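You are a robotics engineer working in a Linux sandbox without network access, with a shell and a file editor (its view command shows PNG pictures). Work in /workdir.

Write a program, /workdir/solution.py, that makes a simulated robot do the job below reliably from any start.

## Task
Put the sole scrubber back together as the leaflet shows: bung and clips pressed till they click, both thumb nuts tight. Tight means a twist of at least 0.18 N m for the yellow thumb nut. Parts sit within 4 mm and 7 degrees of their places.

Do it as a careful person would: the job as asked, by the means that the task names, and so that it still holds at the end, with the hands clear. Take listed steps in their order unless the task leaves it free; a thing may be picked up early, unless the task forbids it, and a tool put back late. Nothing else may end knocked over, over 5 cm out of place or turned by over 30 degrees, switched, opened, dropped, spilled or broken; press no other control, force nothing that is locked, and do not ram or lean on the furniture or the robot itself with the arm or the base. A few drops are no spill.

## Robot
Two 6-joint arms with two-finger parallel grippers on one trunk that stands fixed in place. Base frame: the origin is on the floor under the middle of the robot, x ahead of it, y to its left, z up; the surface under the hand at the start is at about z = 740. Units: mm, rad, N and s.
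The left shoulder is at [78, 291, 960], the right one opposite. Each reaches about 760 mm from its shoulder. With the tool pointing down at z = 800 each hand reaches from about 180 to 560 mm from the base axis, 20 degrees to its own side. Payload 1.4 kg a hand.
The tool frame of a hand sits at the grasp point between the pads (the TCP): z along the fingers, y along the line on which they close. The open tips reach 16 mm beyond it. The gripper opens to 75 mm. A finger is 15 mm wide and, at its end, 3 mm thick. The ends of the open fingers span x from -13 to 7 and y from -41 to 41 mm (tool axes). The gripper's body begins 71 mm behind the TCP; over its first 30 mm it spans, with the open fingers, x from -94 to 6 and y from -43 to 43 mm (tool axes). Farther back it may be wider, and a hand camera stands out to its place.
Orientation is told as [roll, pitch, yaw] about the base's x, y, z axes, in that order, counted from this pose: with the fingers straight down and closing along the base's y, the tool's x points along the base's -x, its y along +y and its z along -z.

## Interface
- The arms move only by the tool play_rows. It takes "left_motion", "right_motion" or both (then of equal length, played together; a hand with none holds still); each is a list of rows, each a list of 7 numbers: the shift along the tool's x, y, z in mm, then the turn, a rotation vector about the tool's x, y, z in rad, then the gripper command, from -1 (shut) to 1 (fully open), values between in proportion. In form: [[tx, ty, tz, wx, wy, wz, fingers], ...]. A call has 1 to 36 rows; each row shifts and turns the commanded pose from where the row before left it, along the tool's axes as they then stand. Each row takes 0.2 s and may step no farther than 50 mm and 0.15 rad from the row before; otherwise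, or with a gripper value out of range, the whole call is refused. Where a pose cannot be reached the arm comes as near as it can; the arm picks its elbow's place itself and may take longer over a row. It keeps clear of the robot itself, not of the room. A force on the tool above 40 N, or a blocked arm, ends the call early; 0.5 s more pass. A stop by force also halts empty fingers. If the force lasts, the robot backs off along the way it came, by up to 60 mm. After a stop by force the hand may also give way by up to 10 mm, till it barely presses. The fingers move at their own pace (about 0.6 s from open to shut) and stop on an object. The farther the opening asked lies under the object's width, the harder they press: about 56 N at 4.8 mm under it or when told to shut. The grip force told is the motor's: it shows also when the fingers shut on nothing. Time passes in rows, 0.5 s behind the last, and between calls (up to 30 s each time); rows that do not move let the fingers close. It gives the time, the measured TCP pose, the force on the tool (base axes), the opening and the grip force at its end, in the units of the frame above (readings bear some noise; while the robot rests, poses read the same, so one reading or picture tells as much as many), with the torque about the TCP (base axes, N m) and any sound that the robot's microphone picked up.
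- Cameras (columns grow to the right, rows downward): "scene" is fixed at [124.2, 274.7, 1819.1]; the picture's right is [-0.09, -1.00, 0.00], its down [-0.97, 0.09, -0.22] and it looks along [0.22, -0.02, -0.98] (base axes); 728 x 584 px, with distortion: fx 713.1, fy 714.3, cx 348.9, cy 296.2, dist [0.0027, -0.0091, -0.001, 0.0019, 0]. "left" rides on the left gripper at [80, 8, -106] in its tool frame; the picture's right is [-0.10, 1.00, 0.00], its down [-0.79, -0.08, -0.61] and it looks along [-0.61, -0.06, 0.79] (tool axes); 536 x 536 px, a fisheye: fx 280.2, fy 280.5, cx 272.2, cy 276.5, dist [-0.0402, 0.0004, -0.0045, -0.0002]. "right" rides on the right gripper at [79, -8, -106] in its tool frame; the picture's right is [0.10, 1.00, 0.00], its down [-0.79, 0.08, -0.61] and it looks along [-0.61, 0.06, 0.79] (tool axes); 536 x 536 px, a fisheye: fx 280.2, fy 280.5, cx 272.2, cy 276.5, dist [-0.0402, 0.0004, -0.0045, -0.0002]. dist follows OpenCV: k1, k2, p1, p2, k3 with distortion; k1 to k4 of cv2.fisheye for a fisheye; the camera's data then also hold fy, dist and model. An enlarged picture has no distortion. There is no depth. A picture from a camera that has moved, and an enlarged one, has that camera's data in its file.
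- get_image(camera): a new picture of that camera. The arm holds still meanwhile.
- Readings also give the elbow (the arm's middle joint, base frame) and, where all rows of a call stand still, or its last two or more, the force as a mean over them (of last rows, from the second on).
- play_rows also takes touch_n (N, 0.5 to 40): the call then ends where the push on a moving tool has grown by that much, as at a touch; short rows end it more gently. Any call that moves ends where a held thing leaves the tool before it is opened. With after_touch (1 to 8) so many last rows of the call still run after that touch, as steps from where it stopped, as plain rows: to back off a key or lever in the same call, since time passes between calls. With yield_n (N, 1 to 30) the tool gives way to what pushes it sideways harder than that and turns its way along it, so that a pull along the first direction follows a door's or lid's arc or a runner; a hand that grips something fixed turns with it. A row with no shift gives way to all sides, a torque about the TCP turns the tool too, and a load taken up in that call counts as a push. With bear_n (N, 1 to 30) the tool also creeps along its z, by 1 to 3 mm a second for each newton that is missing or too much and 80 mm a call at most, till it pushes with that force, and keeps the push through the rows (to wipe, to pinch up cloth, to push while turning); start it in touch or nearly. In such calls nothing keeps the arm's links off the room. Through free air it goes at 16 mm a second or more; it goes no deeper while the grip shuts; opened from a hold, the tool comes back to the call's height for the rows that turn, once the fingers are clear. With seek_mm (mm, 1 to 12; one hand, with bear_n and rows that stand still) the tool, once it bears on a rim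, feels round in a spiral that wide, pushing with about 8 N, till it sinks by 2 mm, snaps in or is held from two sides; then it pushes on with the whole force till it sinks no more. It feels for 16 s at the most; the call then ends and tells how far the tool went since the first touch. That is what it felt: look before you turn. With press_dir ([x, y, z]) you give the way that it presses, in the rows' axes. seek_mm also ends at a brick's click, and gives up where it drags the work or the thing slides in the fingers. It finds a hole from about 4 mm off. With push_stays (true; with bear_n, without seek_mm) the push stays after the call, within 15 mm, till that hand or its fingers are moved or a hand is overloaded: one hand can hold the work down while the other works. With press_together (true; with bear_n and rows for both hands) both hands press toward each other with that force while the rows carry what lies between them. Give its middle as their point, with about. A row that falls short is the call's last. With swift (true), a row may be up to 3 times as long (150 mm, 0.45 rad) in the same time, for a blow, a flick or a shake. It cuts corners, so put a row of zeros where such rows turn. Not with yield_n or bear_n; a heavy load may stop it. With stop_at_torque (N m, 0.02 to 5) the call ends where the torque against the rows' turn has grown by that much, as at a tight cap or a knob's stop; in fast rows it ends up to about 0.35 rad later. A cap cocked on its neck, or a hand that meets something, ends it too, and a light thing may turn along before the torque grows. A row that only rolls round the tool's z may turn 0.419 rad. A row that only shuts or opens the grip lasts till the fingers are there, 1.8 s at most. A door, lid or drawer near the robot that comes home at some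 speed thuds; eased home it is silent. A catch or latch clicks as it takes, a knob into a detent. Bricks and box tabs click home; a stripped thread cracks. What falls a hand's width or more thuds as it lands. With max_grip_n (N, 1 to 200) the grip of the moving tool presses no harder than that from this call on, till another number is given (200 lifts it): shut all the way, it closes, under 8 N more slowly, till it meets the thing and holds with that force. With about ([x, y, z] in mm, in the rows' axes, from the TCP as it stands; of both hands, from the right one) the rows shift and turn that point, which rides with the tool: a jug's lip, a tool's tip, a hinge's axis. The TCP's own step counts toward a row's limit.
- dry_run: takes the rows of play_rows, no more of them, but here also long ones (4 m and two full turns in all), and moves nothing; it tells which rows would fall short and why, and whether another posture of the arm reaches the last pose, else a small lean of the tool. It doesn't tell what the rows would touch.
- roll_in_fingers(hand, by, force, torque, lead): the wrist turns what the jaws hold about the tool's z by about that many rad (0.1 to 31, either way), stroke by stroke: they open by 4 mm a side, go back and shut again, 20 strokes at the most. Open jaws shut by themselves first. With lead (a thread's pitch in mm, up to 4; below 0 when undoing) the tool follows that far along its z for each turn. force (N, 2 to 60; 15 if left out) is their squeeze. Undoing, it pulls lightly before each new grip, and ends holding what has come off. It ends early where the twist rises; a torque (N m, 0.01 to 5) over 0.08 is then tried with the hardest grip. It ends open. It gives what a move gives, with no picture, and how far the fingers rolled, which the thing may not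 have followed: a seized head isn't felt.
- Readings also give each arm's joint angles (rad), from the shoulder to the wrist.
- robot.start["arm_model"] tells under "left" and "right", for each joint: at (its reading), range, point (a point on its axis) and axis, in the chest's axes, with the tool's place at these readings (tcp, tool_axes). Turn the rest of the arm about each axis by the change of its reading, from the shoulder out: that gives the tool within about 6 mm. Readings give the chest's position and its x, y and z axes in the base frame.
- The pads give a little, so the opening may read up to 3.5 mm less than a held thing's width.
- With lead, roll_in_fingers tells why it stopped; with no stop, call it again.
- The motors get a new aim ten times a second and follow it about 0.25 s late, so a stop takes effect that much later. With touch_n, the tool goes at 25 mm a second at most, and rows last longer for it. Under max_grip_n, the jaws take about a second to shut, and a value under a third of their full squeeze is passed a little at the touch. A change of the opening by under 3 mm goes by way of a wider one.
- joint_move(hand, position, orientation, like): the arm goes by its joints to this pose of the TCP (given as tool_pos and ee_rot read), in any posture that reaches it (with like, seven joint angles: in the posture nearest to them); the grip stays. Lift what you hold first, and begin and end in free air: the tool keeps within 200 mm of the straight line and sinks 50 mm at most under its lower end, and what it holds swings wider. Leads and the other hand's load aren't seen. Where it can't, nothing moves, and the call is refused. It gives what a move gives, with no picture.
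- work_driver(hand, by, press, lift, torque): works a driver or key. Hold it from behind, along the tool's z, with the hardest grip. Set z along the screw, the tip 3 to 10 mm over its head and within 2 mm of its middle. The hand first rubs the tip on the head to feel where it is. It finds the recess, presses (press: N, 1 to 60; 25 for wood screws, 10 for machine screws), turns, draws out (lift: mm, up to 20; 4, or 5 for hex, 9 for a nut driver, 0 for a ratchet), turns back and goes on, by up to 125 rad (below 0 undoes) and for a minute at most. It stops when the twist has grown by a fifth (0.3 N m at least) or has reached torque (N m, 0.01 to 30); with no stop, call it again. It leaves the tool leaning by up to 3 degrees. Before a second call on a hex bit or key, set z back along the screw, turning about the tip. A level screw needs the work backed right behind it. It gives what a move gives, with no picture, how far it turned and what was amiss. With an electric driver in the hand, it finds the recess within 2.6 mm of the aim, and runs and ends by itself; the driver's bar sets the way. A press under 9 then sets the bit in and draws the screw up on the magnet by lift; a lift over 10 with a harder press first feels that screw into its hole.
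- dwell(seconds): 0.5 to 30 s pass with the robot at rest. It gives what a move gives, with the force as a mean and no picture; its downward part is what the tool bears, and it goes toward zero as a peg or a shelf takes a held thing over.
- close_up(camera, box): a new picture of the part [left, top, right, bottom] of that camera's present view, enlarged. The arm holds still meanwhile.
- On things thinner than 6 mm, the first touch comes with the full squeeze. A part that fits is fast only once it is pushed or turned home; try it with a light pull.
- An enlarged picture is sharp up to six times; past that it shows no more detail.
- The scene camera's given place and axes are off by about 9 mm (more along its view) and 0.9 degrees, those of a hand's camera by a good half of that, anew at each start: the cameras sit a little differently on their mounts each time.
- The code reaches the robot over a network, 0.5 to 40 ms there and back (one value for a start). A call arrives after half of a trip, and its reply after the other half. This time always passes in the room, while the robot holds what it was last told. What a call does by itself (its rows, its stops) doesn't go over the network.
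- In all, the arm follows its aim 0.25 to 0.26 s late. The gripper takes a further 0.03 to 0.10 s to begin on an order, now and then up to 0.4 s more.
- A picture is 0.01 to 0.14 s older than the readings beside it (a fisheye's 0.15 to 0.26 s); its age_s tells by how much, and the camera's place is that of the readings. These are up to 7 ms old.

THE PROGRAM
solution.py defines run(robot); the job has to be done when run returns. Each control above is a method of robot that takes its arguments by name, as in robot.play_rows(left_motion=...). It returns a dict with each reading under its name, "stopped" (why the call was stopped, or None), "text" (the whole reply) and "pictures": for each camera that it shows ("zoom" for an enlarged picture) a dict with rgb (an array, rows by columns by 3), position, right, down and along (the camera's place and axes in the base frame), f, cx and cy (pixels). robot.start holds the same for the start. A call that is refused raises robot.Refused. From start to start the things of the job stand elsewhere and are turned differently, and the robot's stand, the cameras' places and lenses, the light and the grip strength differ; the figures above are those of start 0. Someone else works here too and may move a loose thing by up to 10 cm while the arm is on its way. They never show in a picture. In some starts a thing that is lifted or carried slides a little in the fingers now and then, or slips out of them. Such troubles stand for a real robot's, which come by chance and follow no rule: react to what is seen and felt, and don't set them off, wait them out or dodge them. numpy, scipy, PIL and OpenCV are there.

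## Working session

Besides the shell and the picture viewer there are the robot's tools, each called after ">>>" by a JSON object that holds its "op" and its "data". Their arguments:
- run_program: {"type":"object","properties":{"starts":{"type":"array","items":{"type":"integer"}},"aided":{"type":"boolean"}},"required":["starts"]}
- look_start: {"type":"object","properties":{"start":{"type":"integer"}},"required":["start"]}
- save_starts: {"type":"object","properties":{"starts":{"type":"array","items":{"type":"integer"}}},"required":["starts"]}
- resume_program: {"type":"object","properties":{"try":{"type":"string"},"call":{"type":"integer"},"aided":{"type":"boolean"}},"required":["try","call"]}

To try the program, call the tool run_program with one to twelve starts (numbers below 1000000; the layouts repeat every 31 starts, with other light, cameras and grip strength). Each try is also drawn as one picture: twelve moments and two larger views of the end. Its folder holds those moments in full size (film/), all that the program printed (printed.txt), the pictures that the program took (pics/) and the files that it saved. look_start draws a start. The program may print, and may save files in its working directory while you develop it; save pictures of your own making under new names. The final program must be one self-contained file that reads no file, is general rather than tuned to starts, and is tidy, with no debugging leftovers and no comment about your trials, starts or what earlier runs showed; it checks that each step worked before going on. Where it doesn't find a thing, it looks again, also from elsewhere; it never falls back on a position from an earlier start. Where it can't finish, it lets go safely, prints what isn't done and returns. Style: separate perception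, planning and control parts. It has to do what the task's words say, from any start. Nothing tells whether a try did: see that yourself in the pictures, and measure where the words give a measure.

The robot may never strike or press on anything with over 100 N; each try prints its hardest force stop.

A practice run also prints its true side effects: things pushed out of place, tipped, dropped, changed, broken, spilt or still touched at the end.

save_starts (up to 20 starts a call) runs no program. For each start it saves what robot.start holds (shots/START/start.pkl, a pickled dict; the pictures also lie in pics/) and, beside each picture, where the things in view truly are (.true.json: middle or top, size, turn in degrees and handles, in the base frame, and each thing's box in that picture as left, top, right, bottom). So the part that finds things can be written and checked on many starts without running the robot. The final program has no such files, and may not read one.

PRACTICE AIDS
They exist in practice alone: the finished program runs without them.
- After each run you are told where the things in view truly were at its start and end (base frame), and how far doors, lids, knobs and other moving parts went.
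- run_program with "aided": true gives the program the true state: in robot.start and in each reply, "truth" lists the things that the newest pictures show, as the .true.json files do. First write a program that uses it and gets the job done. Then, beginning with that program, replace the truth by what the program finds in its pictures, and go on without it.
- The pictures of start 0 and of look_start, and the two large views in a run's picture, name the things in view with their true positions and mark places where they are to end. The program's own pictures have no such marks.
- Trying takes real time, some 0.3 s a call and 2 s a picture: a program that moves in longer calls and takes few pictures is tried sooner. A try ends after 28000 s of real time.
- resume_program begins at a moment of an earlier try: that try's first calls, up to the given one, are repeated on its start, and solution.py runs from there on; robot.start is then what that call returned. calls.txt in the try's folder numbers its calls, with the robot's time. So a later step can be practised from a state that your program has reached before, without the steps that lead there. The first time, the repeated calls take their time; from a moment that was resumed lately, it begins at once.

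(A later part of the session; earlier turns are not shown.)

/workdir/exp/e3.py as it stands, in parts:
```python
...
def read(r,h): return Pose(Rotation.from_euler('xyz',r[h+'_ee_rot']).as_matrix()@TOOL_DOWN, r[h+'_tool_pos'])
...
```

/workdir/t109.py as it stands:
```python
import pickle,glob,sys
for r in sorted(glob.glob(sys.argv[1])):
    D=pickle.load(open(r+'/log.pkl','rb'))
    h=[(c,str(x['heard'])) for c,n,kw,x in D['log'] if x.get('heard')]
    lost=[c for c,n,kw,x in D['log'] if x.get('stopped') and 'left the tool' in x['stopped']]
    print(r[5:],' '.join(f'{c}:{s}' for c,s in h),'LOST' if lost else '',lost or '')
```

```bash
cd /workdir; cp tmp/final_v1.py solution.py; python3 t109.py 'runs/027_*'; grep -n "PLAN roller" runs/027_start472931/notes.txt | cut -c1-160; a=$(grep -n "PLAN roller" runs/027_start472931/notes.txt | head -1 | cut -d: -f1); b=$(grep -n "PLAN axle" runs/027_start472931/notes.txt | head -1 | cut -d: -f1); sed -n "${a},${b}p" runs/027_start472931/notes.txt | cut -c1-200; grep -n "RECOVER\|STOPPED" runs/027_start472931/notes.txt | grep -v torque | cut -c1-200; tail -1 runs/027_start472931/notes.txt
```

```text
027_start472931 168:snap 392:snap 485:snap LOST [62]
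142:[ 247  537s] PLAN roller brush [-269.65   49.29  -39.9 ] cost 2.7 ('right', 22, 59.0) [  0. -39.   8.]
148:[ 268  577s] PLAN roller brush [-270.81   46.44  -39.97] cost 2.9 ('right', 22, 59.0) [  0. -39.   8.]
154:[ 287  613s] PLAN roller brush [-270.67   45.13  -40.14] cost 2.2 ('right', 'askew', 44) [380.   48.  -48.9]
165:[ 325  680s] PLAN roller brush [380.   48.  -48.9] cost 0.3 ('right', 15, 67.0) [  0. -39.   8.]
[ 247  537s] PLAN roller brush [-269.65   49.29  -39.9 ] cost 2.7 ('right', 22, 59.0) [  0. -39.   8.]
[ 247  537s] route right 3 1.0 [0.95 0.95]
[ 250  551s]   base right share 1.00 amount 21 True [-0.49  1.88 -0.2 ] [ 1.79  1.8  -4.6 ] chi 1.8
[ 250  551s] study roller brush 0.89 [-3.08  0.    0.  ]
[ 251  553s]   rest roller brush share 0.69 amount 89 [-0.   -0.01  1.65] [ 1.92 -2.85 -0.07]
[ 263  563s] at part [-3.74 -5.08 -3.87] 1.12
[ 268  577s] PLAN roller brush [-270.81   46.44  -39.97] cost 2.9 ('right', 22, 59.0) [  0. -39.   8.]
[ 268  577s] route right 1 1.0 [0.95 0.95]
[ 271  587s]   base right share 1.00 amount 38 True [-3.6   0.95  0.61] [-1.63  0.51 -1.69] chi 3.0
[ 271  587s] study roller brush 0.87 [0.   0.   0.07]
[ 272  589s]   rest roller brush share 0.66 amount 89 [-0.   -0.01  2.16] [ 0.14 -1.31 -0.24]
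[ 282  598s] at part [-2.87 -3.3  -2.74] 0.52
[ 287  613s] PLAN roller brush [-270.67   45.13  -40.14] cost 2.2 ('right', 'askew', 44) [380.   48.  -48.9]
[ 287  613s] route right 1 1.0 [0.95 0.95]
[ 290  625s]   base right share 0.97 amount 119 True [-0.32 -0.58  0.04] [ 0.55 -0.98  1.08] chi 2.1
[ 290  625s] study roller brush 0.85 [-6.17  3.08  0.24]
[ 291  627s]   rest roller brush share 0.64 amount 97 [-0.    0.   -2.78] [ 4.92 -1.48  0.68]
[ 303  641s] at part [ 0.27  0.14 -0.26] 0.19
[ 304  644s] gripped 7.1 of 8 [ 0.97  1.27 -0.41] 60.1
[ 308  651s] route right 3 0.94 [0.89 0.95]
[ 311  664s]   base right share 0.54 amount 22 False [ 0.43  0.34 -0.02] [-0.02 -2.08 -0.78] 
[ 312  667s]   held roller brush share 0.59 amount 17 [ 0.   -0.   -0.02] [-0.32  0.03 -0.12]
[ 320  675s]     set down, lean 0 for 0 off [1.43 5.27 1.28] rot [ 1.08 -0.62 -0.04] F [-0.9, 1.0, 5.3] M [0.06, 0.06, 0.0] open 7.1 short [-0.27  0.76  0.16  0.38 -0.22 -0.24] []
[ 325  680s] PLAN roller brush [380.   48.  -48.9] cost 0.3 ('right', 15, 67.0) [  0. -39.   8.]
[ 325  680s] route right 1 1.0 [0.95 0.95]
[ 328  684s]   base right share 0.94 amount 35 True [-0.11  0.16 -0.05] [ 3.6  -1.26 -1.58] chi 2.6
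[ 328  684s] study roller brush 0.91 [0.   6.17 0.  ]
[ 329  686s]   rest roller brush share 0.69 amount 88 [-0.01 -0.    1.26] [-0.62 -0.04  0.67]
[ 339  693s] at part [-1.93 -0.3   1.02] 0.44
[ 340  695s] gripped 46.5 of 47 [-2.13 -0.39  1.05] 60.1
[ 344  701s] route right 3 0.63 [0.95 0.63]
[ 347  712s]   base right share 0.93 amount 336 True [ 0.18  0.11 -0.27] [0.26 1.2  0.29] chi 1.2
[ 348  715s]   held roller brush share 0.67 amount 75 [ 0.   -0.03 -0.  ] [-0.09 -0.13  0.82]
[ 348  715s] CHECKPOINT hover
[ 352  720s]     settled off [-0.09 -0.15 17.39] rot [ 0.25 -0.08 -0.09] F [3.3, 0.0, 0.1] M [-0.01, 0.05, -0.01] open 46.5 short [-0.13  0.   -0.05  0.09 -0.27 -0.18] []
[ 354  723s]     entered off [ 0.65 -1.07  2.84] rot [-0.1  -0.41 -0.07] F [0.0, 0.3, -0.6] M [0.03, 0.1, 0.01] open 46.5 short [-0.15 -0.17 -0.02 -0.14 -0.27 -0.18] []
[ 356  725s]     pressed 3 off [ 0.8  -0.91  0.03] rot [-0.09 -0.32  0.05] F [-2.5, -0.1, 6.9] M [0.08, -0.19, 0.05] open 46.5 short [-0.09  0.01  0.01 -0.3  -0.17 -0.01] []
[ 362  731s]   base right share 0.94 amount 401 True [-0.06 -0.1   0.29] [-1.32 -1.38  1.16] chi 30.3
[ 363  733s]   done roller brush share 0.76 amount 78 [-0.   -0.07 -0.15] [ 0.07 -0.38  0.04]
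[ 363  733s] CHECKPOINT step
[ 363  734s] PLAN axle clip [-121.32 -170.    -58.45] cost 0.1 ('right', 15, 48.0) [-66. -39.   0.]
51:[  62  157s] STOPPED stopped in row 1 (right hand): the held thing left the tool; the commanded pose is now the measured one
53:[  62  157s] RECOVER right 0.0 [375.42  41.64 -17.9 ]
[ 900 2022s] end
```

```bash
cd /workdir && md5sum solution.py tmp/final_v1.py && wc -l solution.py && python3 -c "import ast;ast.parse(open('solution.py').read());print('ok')" && grep -nE "open\(|truth|pickle|imwrite|np\.save|DEV|start [0-9]|trial" solution.py | head -20
```

```text
11efe9c19d1983dc3c7d189d1eeda5f4  solution.py
11efe9c19d1983dc3c7d189d1eeda5f4  tmp/final_v1.py
2950 solution.py
ok
```

```bash
cd /workdir && grep -n "def " src/p_plan.py && grep -n -A45 "def crowding" src/p_plan.py && grep -n -A60 "def free_spots" src/p_plan.py
```

```text
25:def gripper_skin(hand, opening):
33:def hold_pose(hold, tilt):
40:def backed_off(tool):
52:    def tool_for(self, pose, height=0.0):
55:    def leaning(self, pose, angle):
71:    def cost(self):
74:    def held(self, lift=np.zeros(3)):
78:    def taking(self, pose):
86:def grasps_of(kind, quarters=0, steep=STEEP_TILTS):
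104:    def start(self):
107:    def along(self, way):
118:    def askew(self):
128:def bite(points):
134:def in_batches(function):
137:    def batched(*args):
144:def skewed_grips(kind, hold, settings):
161:def finger_ends(opening):
169:def shoving(thing, settings):
195:def evolved(rate, bounds, broods=1):
214:    def __init__(self, calibration, world, without=None, besides=()):
219:    def around(self, thing):
223:    def distance(self, points, enough, table=TABLE - 2):
235:    def clearance(self, hand, tools, joints, opening, load=None, least=0.0):
248:    def costs(self, hand, chains, opening, graded=False):
270:    def best_pick(self, thing, grasp, near=None):
296:    def lifts_freely(self, thing, pick):
305:    def pick_askew(self, thing, hand, hold, near=None):
311:        def pick_of(tool, setting):
316:        def rate(settings):
339:    def thinned_costs(self, around, hand, R, p, costs, move_of):
359:    def with_way_out(self, thing, pick):
369:    def move_again(self, thing, move, shift):
377:    def release_opening(self, held, tool):
383:    def awkwardness(self, kind, pose):
392:    def slides_freely(self, thing, shifts):
400:    def shove_outlook(self, thing, shifts):
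410:    def best_shove(self, thing):
415:        def shoves_of(settings):
421:            def shove_of(hand, index):
429:        def rate(hand, settings):
442:    def lowering_costs(self, held, poses, height):
448:    def best_place(self, held, seat, near=None):
455:    def choose(self, thing, seats):
474:    def clearing(self, thing, seats, cost):
493:    def landing_costs(self, held, poses):
498:    def best_landing(self, held, pose):
503:    def onward_grips(self, kind, seats):
515:    def best_stopover(self, ways, seats):
543:    def crowding(self, kind, poses):
549:    def free_spots(self, kind, hands):
558:    def best_stroke(self, seat):
575:    def free_ones(self, hand, tools, room):
582:    def share_in_sight(self, eye, points):
587:    def lookout(self, hand, target, sights=(), earlier=()):
609:    def chance_of_finding(self, places, last_seen):
619:    def parkings(self, hand):
629:    def route(self, hand, start, goal, opening, load=None):
631:        def room_at(joints):
654:    def raised(self, hand, tool):
666:def cost_of(option):
670:def best_few(options, cost_and_grasp):
679:def next_tap(kind, landings):
688:def hover_height(kind, seat):
543:    def crowding(self, kind, poses):
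544-        """What it costs that a part in each of some poses comes near to other things or to the table's edge."""
545-        skins = np.array([pose(kind.skin[::3]) for pose in poses])
546-        room = self.distance(skins, 20, -np.inf).min(axis=1)
547-        return np.where((room > 6) & on_table(skins).all(axis=1), 1 - room / 20, np.inf)
548-
549-    def free_spots(self, kind, hands):
550-        """Places on the table with room for a part, those in easy reach of some hands first."""
551-        spots = grid(*(np.arange(*span, 30) for span in TABLE_TOP), [TABLE + 4])
552-        room = max(np.median(kind.shape.high - kind.shape.low) / 2 + 10, 42)
553-        spots = spots[on_table(spots, room - 5) & (self.distance(spots, room, -np.inf) >= room)]
554-        feet = [self.calibration.stand()(self.calibration.arms[hand].foot) for hand in hands]
555-        awkward = sum((np.linalg.norm((spots - foot)[:, :2], axis=1) - 400) ** 2 for foot in feet)
556-        return spots[np.argsort(awkward)[:40]]
557-
558-    def best_stroke(self, seat):
559-        """The cheapest long clockwise stroke round a seated nut: its cost, the hand, and the tool's poses."""
560-        best = np.inf, None, None
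561-        for grasp in grasps_of(NUT):
562-            if grasp.cost > best[0]:
563-                break
564-            tools = [grasp.held().tool_for(seat @ Pose(turn_z(-angle))) for angle in np.arange(0, 6.28, STROKE_STEP)]
565-            along = self.costs(grasp.hand, [[tool, tool.shifted(UP * 4)] for tool in tools], STROKE_OPENING)
566-            worst = self.costs(grasp.hand, [[backed_off(tool)] for tool in tools], STROKE_OPENING)
567-            for count in range(1, STROKE_STEPS + 2):
568-                worst = np.maximum(worst, np.roll(along, 1 - count))
569-                first = worst.argmin()
570-                cost = grasp.cost + worst[first] + 2.5 * (STROKE_STEPS + 1) / count
571-                if count > 4:
572-                    best = min(best, (cost, grasp.hand, (2 * tools)[first:first + count]), key=cost_of)
573-        return best
574-
575-    def free_ones(self, hand, tools, room):
576-        """Yields those of some tool poses that the arm reaches and that keep so much room."""
577-        joints, slack = self.calibration.solve(hand, tools)
578-        for tool, angles in itertools.compress(zip(tools, joints), slack > 2 * SAFE_SLACK):
579-            if self.clearance(hand, [tool], angles[None], WIDE_OPEN, least=room)[0] >= 1:
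580-                yield tool
581-
582-    def share_in_sight(self, eye, points):
583-        """The share of some points that no obstacle hides from an eye."""
584-        spokes = points - eye
585-        return np.mean(cast(self.solids, eye, unit(spokes))[0] > np.linalg.norm(spokes, axis=1) - 2)
586-
587-    def lookout(self, hand, target, sights=(), earlier=()):
588-        """The cost and tool pose for a camera to look down on a target and see some points, unlike earlier eyes."""
549:    def free_spots(self, kind, hands):
550-        """Places on the table with room for a part, those in easy reach of some hands first."""
551-        spots = grid(*(np.arange(*span, 30) for span in TABLE_TOP), [TABLE + 4])
552-        room = max(np.median(kind.shape.high - kind.shape.low) / 2 + 10, 42)
553-        spots = spots[on_table(spots, room - 5) & (self.distance(spots, room, -np.inf) >= room)]
554-        feet = [self.calibration.stand()(self.calibration.arms[hand].foot) for hand in hands]
555-        awkward = sum((np.linalg.norm((spots - foot)[:, :2], axis=1) - 400) ** 2 for foot in feet)
556-        return spots[np.argsort(awkward)[:40]]
557-
558-    def best_stroke(self, seat):
559-        """The cheapest long clockwise stroke round a seated nut: its cost, the hand, and the tool's poses."""
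560-        best = np.inf, None, None
561-        for grasp in grasps_of(NUT):
562-            if grasp.cost > best[0]:
563-                break
564-            tools = [grasp.held().tool_for(seat @ Pose(turn_z(-angle))) for angle in np.arange(0, 6.28, STROKE_STEP)]
565-            along = self.costs(grasp.hand, [[tool, tool.shifted(UP * 4)] for tool in tools], STROKE_OPENING)
566-            worst = self.costs(grasp.hand, [[backed_off(tool)] for tool in tools], STROKE_OPENING)
567-            for count in range(1, STROKE_STEPS + 2):
568-                worst = np.maximum(worst, np.roll(along, 1 - count))
569-                first = worst.argmin()
570-                cost = grasp.cost + worst[first] + 2.5 * (STROKE_STEPS + 1) / count
571-                if count > 4:
572-                    best = min(best, (cost, grasp.hand, (2 * tools)[first:first + count]), key=cost_of)
573-        return best
574-
575-    def free_ones(self, hand, tools, room):
576-        """Yields those of some tool poses that the arm reaches and that keep so much room."""
577-        joints, slack = self.calibration.solve(hand, tools)
578-        for tool, angles in itertools.compress(zip(tools, joints), slack > 2 * SAFE_SLACK):
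579-            if self.clearance(hand, [tool], angles[None], WIDE_OPEN, least=room)[0] >= 1:
580-                yield tool
581-
582-    def share_in_sight(self, eye, points):
583-        """The share of some points that no obstacle hides from an eye."""
584-        spokes = points - eye
585-        return np.mean(cast(self.solids, eye, unit(spokes))[0] > np.linalg.norm(spokes, axis=1) - 2)
586-
587-    def lookout(self, hand, target, sights=(), earlier=()):
588-        """The cost and tool pose for a camera to look down on a target and see some points, unlike earlier eyes."""
589-        toward = target - self.calibration.stand()(self.calibration.arms[hand].foot)
590-        bearing = turn_z(math.atan2(toward[1], toward[0]))
591-        slants = grid((-0.9, -0.65, -0.45, -0.3, -0.15, 0, 0.2), (-0.6, -0.3, 0, 0.3, 0.6), [1])
592-        eyes = (target + vec(240, 280, 330, 400, 500)[:, None, None] * unit(slants) @ bearing.T).reshape(-1, 3)
593-        distances, sight_lines = np.linalg.norm(target - eyes, axis=1), unit(target - eyes)
594-        eye_costs = np.abs(distances - 280) / 250 + np.abs(np.arccos(-sight_lines[:, 2]) - 0.15)
595-        eye_costs += sum(np.maximum(1 - np.linalg.norm(eyes - other, axis=1) / 100, 0) for other in earlier)
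596-        eye_costs += [5 * (1 - self.share_in_sight(eye, sights)) if len(sights) else 0 for eye in eyes]
597-        angles = grid((0, -0.3, -0.6, -0.9), both_ways(2, 0.4), np.arange(-0.6, 0.5, 0.2))
598-        turns = bearing @ Rotation.from_euler("YZY", angles).as_matrix() @ TOOL_DOWN
599-        seen = sight_lines @ turns
600-        costs = eye_costs + 1.5 * np.arccos(np.minimum(seen @ CLEAR_SIGHT, 1)) + np.abs(angles) @ vec([0.4], [0.2], [0])
601-        places = eyes - (turns @ self.calibration.mounts[hand].p)[:, None]
602-        costs[(seen[..., 0] < -0.38 * seen[..., 2]) | (seen @ self.calibration.mounts[hand].R[:, 2] < 0.68)] = np.inf
603-        costs[places[..., 2] < STUD_TOP + 45] = np.inf
604-        order = np.argsort(costs, axis=None)[:np.isfinite(costs).sum()]
605-        options = {Pose(turns[i], places[i, j]): costs[i, j] for i, j in zip(*np.unravel_index(order, costs.shape))}
606-        tool = next(self.free_ones(hand, list(options), 45), None)
607-        return options.get(tool, np.inf), tool
608-
609-    def chance_of_finding(self, places, last_seen):
```

```bash
cd /workdir && sed -n 1,24p src/p_plan.py && sed -n 380,557p src/p_plan.py && grep -n -B1 -A8 "def on_table" src/*.py && grep -n "TABLE_TOP" src/*.py
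```

```text
# =============================================================================
# Planning
# =============================================================================

TILTS = np.radians(np.arange(-45, 76, 7.5))
STEEP_TILTS = np.radians([-45, -37.5, -30, -22.5, 45, 52.5, 60])
LANDING_LEANS = np.radians([0, 7, 14])
TIP_CORNERS = np.array([(7, 0, 16), (-6, 0, 16), (-20, 0, 0)], float)
GAPS = ((10.0, 0.0), (6.0, 0.3), (3.5, 0.9))
RELEASE_GAP = 3.5
LEAST_SLACK, SAFE_SLACK, LEAST_ROOM = 1.5, 5.0, 0.2
STOPOVER_HEIGHT = 30.0
ELBOW_ROOM = 130.0
SHOVE_REACH, SHOVE_GAP, SHOVE_SEARCHES = 240.0, 4.0, 3
SHOVERS = np.array([(0, 0), (18, 0), (45, -1), (45, 1), (75, -1), (75, 1)])
AWKWARD, RISKY, DETOUR, HEMMED_IN, DEAD_END, IMPOSSIBLE = 2.5, 3.5, 4.0, 6.0, 15.0, 20.0
STROKE_STEP, STROKE_STEPS, STROKE_OPENING = math.radians(7.5), 16, 41.0
CLEAR_SIGHT = unit(vec(-0.3, 0, 1))
RANDOM = np.random.default_rng(0)


@functools.lru_cache(maxsize=None)
        openings = [(min(held.width + 2 * gap, WIDE_OPEN), cost) for gap, cost in GAPS]
        return min((cost + self.costs(held.hand, [chain], opening, True)[0], opening) for opening, cost in openings)[1]

    def awkwardness(self, kind, pose):
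        """What the best plain grip on an upright part would cost."""
        costs = []
        for grasp in (grasp for grasp in grasps_of(kind) if grasp.tilt in TILTS[::2]):
            tools = [grasp.held().tool_for(pose @ Pose(R)) for R in kind.alike[::2 if kind.alike is ROUND else 1]]
            chains = [[tool, tool.shifted(45 * UP)] for tool in tools]
            costs.append(grasp.cost + self.costs(grasp.hand, chains, grasp.hold.width + 12).min())
        return min(costs)

    def slides_freely(self, thing, shifts):
        """Whether a thing can slide by each of some shifts without meeting anything or falling."""
        skin, ends = thing.pose(thing.kind.skin[::3]), thing.middle + shifts
        room = np.array([self.distance(skin + share * shifts[:, None], 8, -np.inf).min(axis=1)
                         for share in np.linspace(0, 1, 17)])
        level = self.world.level_at(ends) > self.world.level_at(thing.middle) - 10
        return (room.min(axis=0) >= min(room[0, 0] - 0.5, 5)) & on_table(ends, thing.kind.shape.size / 2 + 10) & level

    def shove_outlook(self, thing, shifts):
        """How far from an easy grip a thing would be after each of some shifts; inf if blocked or no nearer."""
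        kind, goals = thing.kind, level_shifts(SHOVE_REACH, 30)
        pose = kind.resting(turn_z(thing.pose.yaw), *thing.middle[:2], self.world.level_at(thing.middle))
        goals = goals[self.slides_freely(thing, goals)]
        costs = np.array([self.awkwardness(kind, pose.shifted(goal)) for goal in goals])
        outlook = np.min(costs + np.linalg.norm(shifts[:, None] - goals, axis=2) / 50, axis=1, initial=np.inf)
        gains = (outlook < outlook[len(shifts) // 2] - 0.25) & self.slides_freely(thing, shifts)
        return np.where(gains, outlook + np.linalg.norm(shifts, axis=1) / 120, np.inf)

    def best_shove(self, thing):
        """The cheapest way to push a thing to where it is easier to take, or None."""
        ends = KDTree(level_shifts(160, 8))
        outlook, around = self.shove_outlook(thing, ends.data), self.around(thing)

        def shoves_of(settings):
            """A setting holds what `shoving` takes, then the shove's length and the slant of the way in."""
            R, p, ways, height, trusted = shoving(thing, settings)
            shifts = ways * np.minimum(settings[:, 7], trusted)[:, None]
            costs = outlook[ends.query(shifts)[1]] + height / 15 + 20 / np.maximum(trusted, 1)

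            def shove_of(hand, index):
                slant, shift = vec(*settings[index, 8:], 1), shifts[index]
                stroke = np.linspace(0, shift + SHOVE_GAP * ways[index], 6)[1:]
                way_out = [*stroke, shift, shift + slant * 15, shift + slant * 35]
                opening = SHOVERS[int(settings[index, 3]), 0]
                return Shove(hand, Pose(R[index], p[index]), opening, [slant * 12, slant * 35], way_out, 0.0, shift)
            return R, p, np.where((trusted > 18) & (R[:, 2, 2] < -0.3), costs, np.inf), shove_of

        def rate(hand, settings):
            R, p, costs, shove_of = shoves_of(settings)
            return self.thinned_costs(around, hand, R, p, costs, functools.partial(shove_of, hand))

        bounds = [(-math.pi, math.pi, 0.1), (-1.1, 1.1, 0.07), (-1.2, 1.2, 0.07), (0, len(SHOVERS) - 0.01, 0.3),
                  (-7, 7, 1), (4, 13, 1), (-math.pi, math.pi, 0.1), (20, 160, 20), *[(-0.6, 0.6, 0.15)] * 2]
        for _ in range(SHOVE_SEARCHES if np.isfinite(outlook).any() else 0):
            found = [dataclasses.replace(shoves_of(setting[None])[3](hand, 0), cost=cost) for hand in HANDS
                     for setting, cost in evolved(functools.partial(rate, hand), bounds, 4)[:1]]
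            if found:
                return min(found, key=lambda shove: shove.cost)
        return None

    def lowering_costs(self, held, poses, height):
        """What it costs to lower a held part from a height into each of some poses, and to let it go."""
        chains = [[held.tool_for(pose, z) for z in np.linspace(0, height, 2 + int(height / 35))] for pose in poses]
        level = [abs(chain[0].R[2, 1]) < 0.6 for chain in chains]
        return np.where(level, self.costs(held.hand, chains, held.width + 2 * RELEASE_GAP), np.inf)

    def best_place(self, held, seat, near=None):
        """The cheapest turn of a seat for a held part, and its cost."""
        turned = [seat @ Pose(R) for R in held.kind.alike]
        costs = self.lowering_costs(held, turned, hover_height(held.kind, seat))
        costs += [0.5 * near.gap(held.tool_for(pose))[1] if near else 0 for pose in turned]
        return turned[costs.argmin()], costs.min()

    def choose(self, thing, seats):
        """The cheapest way on for a thing: its cost, a Move, and for a Pick one of the seats or else a stopover."""
        picks, best = [], (np.inf, None, None)
        for grasp in grasps_of(thing.kind, thing.kind.tumbled(thing.pose)):
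            pick = self.best_pick(thing, grasp) if grasp.cost < best[0] else None
            picks += [pick] if pick else []
            for seat in seats if pick and pick.cost < best[0] else ():
                best = min(best, (pick.cost + self.best_place(pick.held, seat)[1], pick, seat), key=cost_of)
        picks = best_few(picks, lambda pick: (pick.cost, pick.grasp))
        if not picks or picks[0].cost > AWKWARD:
            holds = {hold.width: hold for hold in thing.kind.holds[::-1]}.values()
            picks += filter(None, (self.pick_askew(thing, hand, hold) for hand in HANDS for hold in holds))
            picks.sort(key=lambda pick: pick.cost)
        if picks and best[0] > picks[0].cost + 2:
            cost, index, pose = self.best_stopover([(pick.cost, pick.held) for pick in picks], seats)
            best = min(best, (cost + 1, picks[index], pose), key=cost_of)
        shove = self.best_shove(thing) if not picks or picks[0].cost > RISKY else None
        return (shove.cost + 2, shove, None) if shove and shove.cost + 2 < best[0] else best

    def clearing(self, thing, seats, cost):
        """A neighbour whose going would make a thing much cheaper to take, with its Pick and its new place; or None."""
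        room = [drum(ELBOW_ROOM, (TABLE, TABLE + 8))], upright(*thing.middle[:2], 0)
        for other in self.world.parts():
            if other is thing or np.linalg.norm(other.middle - thing.middle) > ELBOW_ROOM:
                continue
            if Planner(self.calibration, self.world.rid_of(other), thing).choose(thing, seats)[0] >= cost - 1:
                continue
            planner, kind = Planner(self.calibration, self.world, other), other.kind
            picks = [planner.best_pick(other, grasp) for grasp in grasps_of(kind, kind.tumbled(other.pose))]
            picks = best_few(filter(None, picks), lambda pick: (pick.cost, pick.grasp))
            if picks:
                planner = Planner(self.calibration, self.world, other, [room])
                ways = [(pick.cost, pick.held) for pick in picks]
                _, index, pose = planner.best_stopover(ways, self.world.free_seats(kind))
                if pose:
                    return other, picks[index], pose
        return None

    def landing_costs(self, held, poses):
        """What it costs, at each of the LANDING_LEANS, to set a held part down to fall into each of some poses."""
        leaning = [[held.leaning(pose, lean) for pose in poses] for lean in LANDING_LEANS]
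        return 6 * LANDING_LEANS[:, None] + [self.lowering_costs(held, row, STOPOVER_HEIGHT) for row in leaning]

    def best_landing(self, held, pose):
        """The pose in which to let a part go so that it comes to rest in another, or None."""
        costs = self.landing_costs(held, [pose])
        return held.leaning(pose, LANDING_LEANS[costs.argmin()]) if costs.min() < np.inf else None

    def onward_grips(self, kind, seats):
        """For each of a part's rests, the ways to take it from there toward one of some seats, each with its cost."""
        options = [(grasp.cost + min(self.best_place(grasp.held(), seat)[1] for seat in seats), grasp)
                   for grasp in grasps_of(kind)]
        grips = [[(cost, grasp.held()) for cost, grasp in best_few(options, lambda pair: pair) if cost < np.inf]]
        for rest in map(Pose, kind.rests[1:]):
            grasps = grasps_of(kind, kind.tumbled(rest), STEEP_TILTS[[2, 5]])
            cost = min(map(cost_of, grips[0]), default=DEAD_END) + DETOUR * kind.tumbled(rest)
            takings = [grasp.taking(rest @ Pose(flip)) for grasp in grasps for flip in TWO_WAYS]
            grips.append([(cost, held) for held in takings if held])
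        return grips

    def best_stopover(self, ways, seats):
        """Where on the table a part is best set down, to be gripped anew for one of some seats.

        It can be held in several `ways`, each with its cost. Gives the cost, the way's index and the part's pose.
        """
        kind, least = ways[0][1].kind, ways[0][0]
        best = np.inf, 0, None
        for rest, onward in zip(kind.rests, self.onward_grips(kind, seats)):
            good_enough = least + min(map(cost_of, onward), default=DEAD_END) + 0.8 + 1.5 * kind.tumbled(Pose(rest))
            for x, y, _ in self.free_spots(kind, [held.hand for _, held in ways[:1] + onward[:1]]):
                poses = [kind.resting(yaw @ rest @ flip, x, y, TABLE) for flip in TWO_WAYS for yaw in ROUND]
                down = np.array([cost + self.landing_costs(held, poses).min(axis=0) for cost, held in ways])
                down += self.crowding(kind, poses)
                if down.min() >= best[0]:
                    continue
                up = np.full(len(poses), DEAD_END + least + poses[0].lean)
                for cost, held in onward:
                    up = np.minimum(up, cost + self.lowering_costs(held, poses, STOPOVER_HEIGHT + 15))
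                all_alike = kind.alike is ROUND and abs(rest[2, 2]) > 0.5
                up = up.min() if all_alike else np.minimum(up, np.roll(up, len(ROUND)))
                way, index = np.unravel_index((down + up).argmin(), down.shape)
                best = min(best, ((down + up).min(), way, poses[index]), key=cost_of)
                if best[0] < good_enough:
                    return best
            if best[0] < DEAD_END + least:
                break
        return best

    def crowding(self, kind, poses):
        """What it costs that a part in each of some poses comes near to other things or to the table's edge."""
        skins = np.array([pose(kind.skin[::3]) for pose in poses])
        room = self.distance(skins, 20, -np.inf).min(axis=1)
        return np.where((room > 6) & on_table(skins).all(axis=1), 1 - room / 20, np.inf)

    def free_spots(self, kind, hands):
        """Places on the table with room for a part, those in easy reach of some hands first."""
        spots = grid(*(np.arange(*span, 30) for span in TABLE_TOP), [TABLE + 4])
        room = max(np.median(kind.shape.high - kind.shape.low) / 2 + 10, 42)
        spots = spots[on_table(spots, room - 5) & (self.distance(spots, room, -np.inf) >= room)]
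        feet = [self.calibration.stand()(self.calibration.arms[hand].foot) for hand in hands]
        awkward = sum((np.linalg.norm((spots - foot)[:, :2], axis=1) - 400) ** 2 for foot in feet)
        return spots[np.argsort(awkward)[:40]]

src/h_find.py-335-
src/h_find.py:336:def on_table(places, margin=0.0):
src/h_find.py-337-    low, high = np.transpose(TABLE_TOP)
src/h_find.py-338-    return np.all((places[..., :2] > low + margin) & (places[..., :2] < high - margin), axis=-1)
src/h_find.py-339-
src/h_find.py-340-
src/h_find.py-341-def shows_well(shot, places):
src/h_find.py-342-    hidden = shot.hides(places.reshape(-1, 3)).reshape(places.shape[:-1])
src/h_find.py-343-    return shot.look_up(shot.view.rgb, places)[1] & ~hidden & (view_worth(shot, places) > 0.3)
src/h_find.py-344-
src/f_models.py:107:TABLE_TOP = (-520, 432), (-222, 280)
src/h_find.py:308:        return Plan(shots, *TABLE_TOP, step, lambda places: places + UP * (self.level_at(places)[..., None] + height))
src/h_find.py:337:    low, high = np.transpose(TABLE_TOP)
src/p_plan.py:551:        spots = grid(*(np.arange(*span, 30) for span in TABLE_TOP), [TABLE + 4])
```

```bash
cd /workdir; ls; ls runs | tail -30
```

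```text
[742919, 707940, 472931, 208306, 511670, 197037, 869575, 741591, 657709, 57025, 927975, 559987] [4, 24, 26, 17, 15, 1, 25, 9, 13, 16, 21, 3]
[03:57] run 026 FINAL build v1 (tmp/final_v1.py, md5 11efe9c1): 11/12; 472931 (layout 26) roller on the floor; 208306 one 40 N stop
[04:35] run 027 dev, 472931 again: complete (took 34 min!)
__pycache__
ba.py
build.py
bundle.py
chk.py
ck
dev.py
ed1.py
ed2.py
ed3.py
ed4.py
exp
fn.sh
ins.sh
mkck.py
mont.py
notes.txt
nv.sh
nw.sh
pics
pl.sh
runs
shots
solution.py
src
start0
sub.py
t1.py
t10.py
t100.py
t101.py
t102.py
t103.py
t104.py
t105.py
t106.py
t107.py
t108.py
t109.py
t11.py
t12.py
t13.py
t14.py
t15.py
t16.py
t17.py
t18.py
t19.py
t2.py
t20.py
t21.py
t22.py
t23.py
t24.py
t25.py
t26.py
t27.py
t28.py
t29.py
t3.py
t30.py
t31.py
t32.py
t33.py
t34.py
t35.py
t36.py
t37.py
t38.py
t39.py
t4.py
t40.py
t41.py
t42.py
t43.py
t44.py
t45.py
t46.py
t47.py
t48.py
t49.py
t5.py
t50.py
t51.py
t52.py
t53.py
t54.py
t55.py
t56.py
t57.py
t58.py
t59.py
t6.py
t60.py
t61.py
t62.py
t63.py
t64.py
t65.py
t66.py
t67.py
t68.py
t69.py
t7.py
t70.py
t71.py
t72.py
t73.py
t74.py
t75.py
t76.py
t77.py
t78.py
t79.py
t8.py
t80.py
t81.py
t82.py
t83.py
t84.py
t85.py
t86.py
t87.py
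t88.py
t89.py
t9.py
t90.py
t91.py
t92.py
t93.py
t94.py
t95.py
t96.py
t97.py
t98.py
t99.py
tmp
viz.py
024_start234
024_start236
024_start240
024_start242
024_start243
025_start248
025_start254
025_start257
025_start258
025_start266
025_start269
025_start272
025_start273
025_start275
025_start276
025_start277
025_start278
026_start197037
026_start208306
026_start472931
026_start511670
026_start559987
026_start57025
026_start657709
026_start707940
026_start741591
026_start742919
026_start869575
026_start927975
027_start472931
```

```bash
cd /workdir && for d in runs/026_* runs/027_*; do echo "== $d"; ls $d | tr '\n' ' '; echo; tail -n 4 $d/printed.txt | cut -c1-220; echo "-- heard/stops:"; grep -oiE "thud[a-z]*|crack[a-z]*|left the tool|leaves the tool" $d/calls.txt | sort | uniq -c; done
```

```text
== runs/026_start197037
calls.txt film film.png pics printed.txt solution.py 
-- heard/stops:
== runs/026_start208306
calls.txt film film.png pics printed.txt solution.py 
-- heard/stops:
== runs/026_start472931
calls.txt film film.png pics printed.txt solution.py 
Stopped early: no roller brush was found where a hand can take it. Not done: roller brush, axle clip, axle clip, side brush, side brush, thumb nut, thumb nut, soap bottle.
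-- heard/stops:
== runs/026_start511670
calls.txt film film.png pics printed.txt solution.py 
-- heard/stops:
== runs/026_start559987
calls.txt film film.png pics printed.txt solution.py 
-- heard/stops:
== runs/026_start57025
calls.txt film film.png pics printed.txt solution.py 
-- heard/stops:
== runs/026_start657709
calls.txt film film.png pics printed.txt solution.py 
-- heard/stops:
== runs/026_start707940
calls.txt film film.png pics printed.txt solution.py 
-- heard/stops:
== runs/026_start741591
calls.txt film film.png pics printed.txt solution.py 
-- heard/stops:
== runs/026_start742919
calls.txt film film.png pics printed.txt solution.py 
-- heard/stops:
== runs/026_start869575
calls.txt film film.png pics printed.txt solution.py 
-- heard/stops:
== runs/026_start927975
calls.txt film film.png pics printed.txt solution.py 
-- heard/stops:
== runs/027_start472931
calls.txt ck dbg film film.png log.pkl notes.txt pics printed.txt solution.py 
solution.py:3017: RuntimeWarning: divide by zero encountered in scalar divide
  P = np.vstack([s.outline(eye, 3 / shot.scale(pose(solids[0].middle)))[0] for s in solids])
-- heard/stops:
```

```bash
cd /workdir && md5sum solution.py runs/026_*/solution.py | awk '{print $1}' | sort | uniq -c
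```

```text
     13 11efe9c19d1983dc3c7d189d1eeda5f4
```

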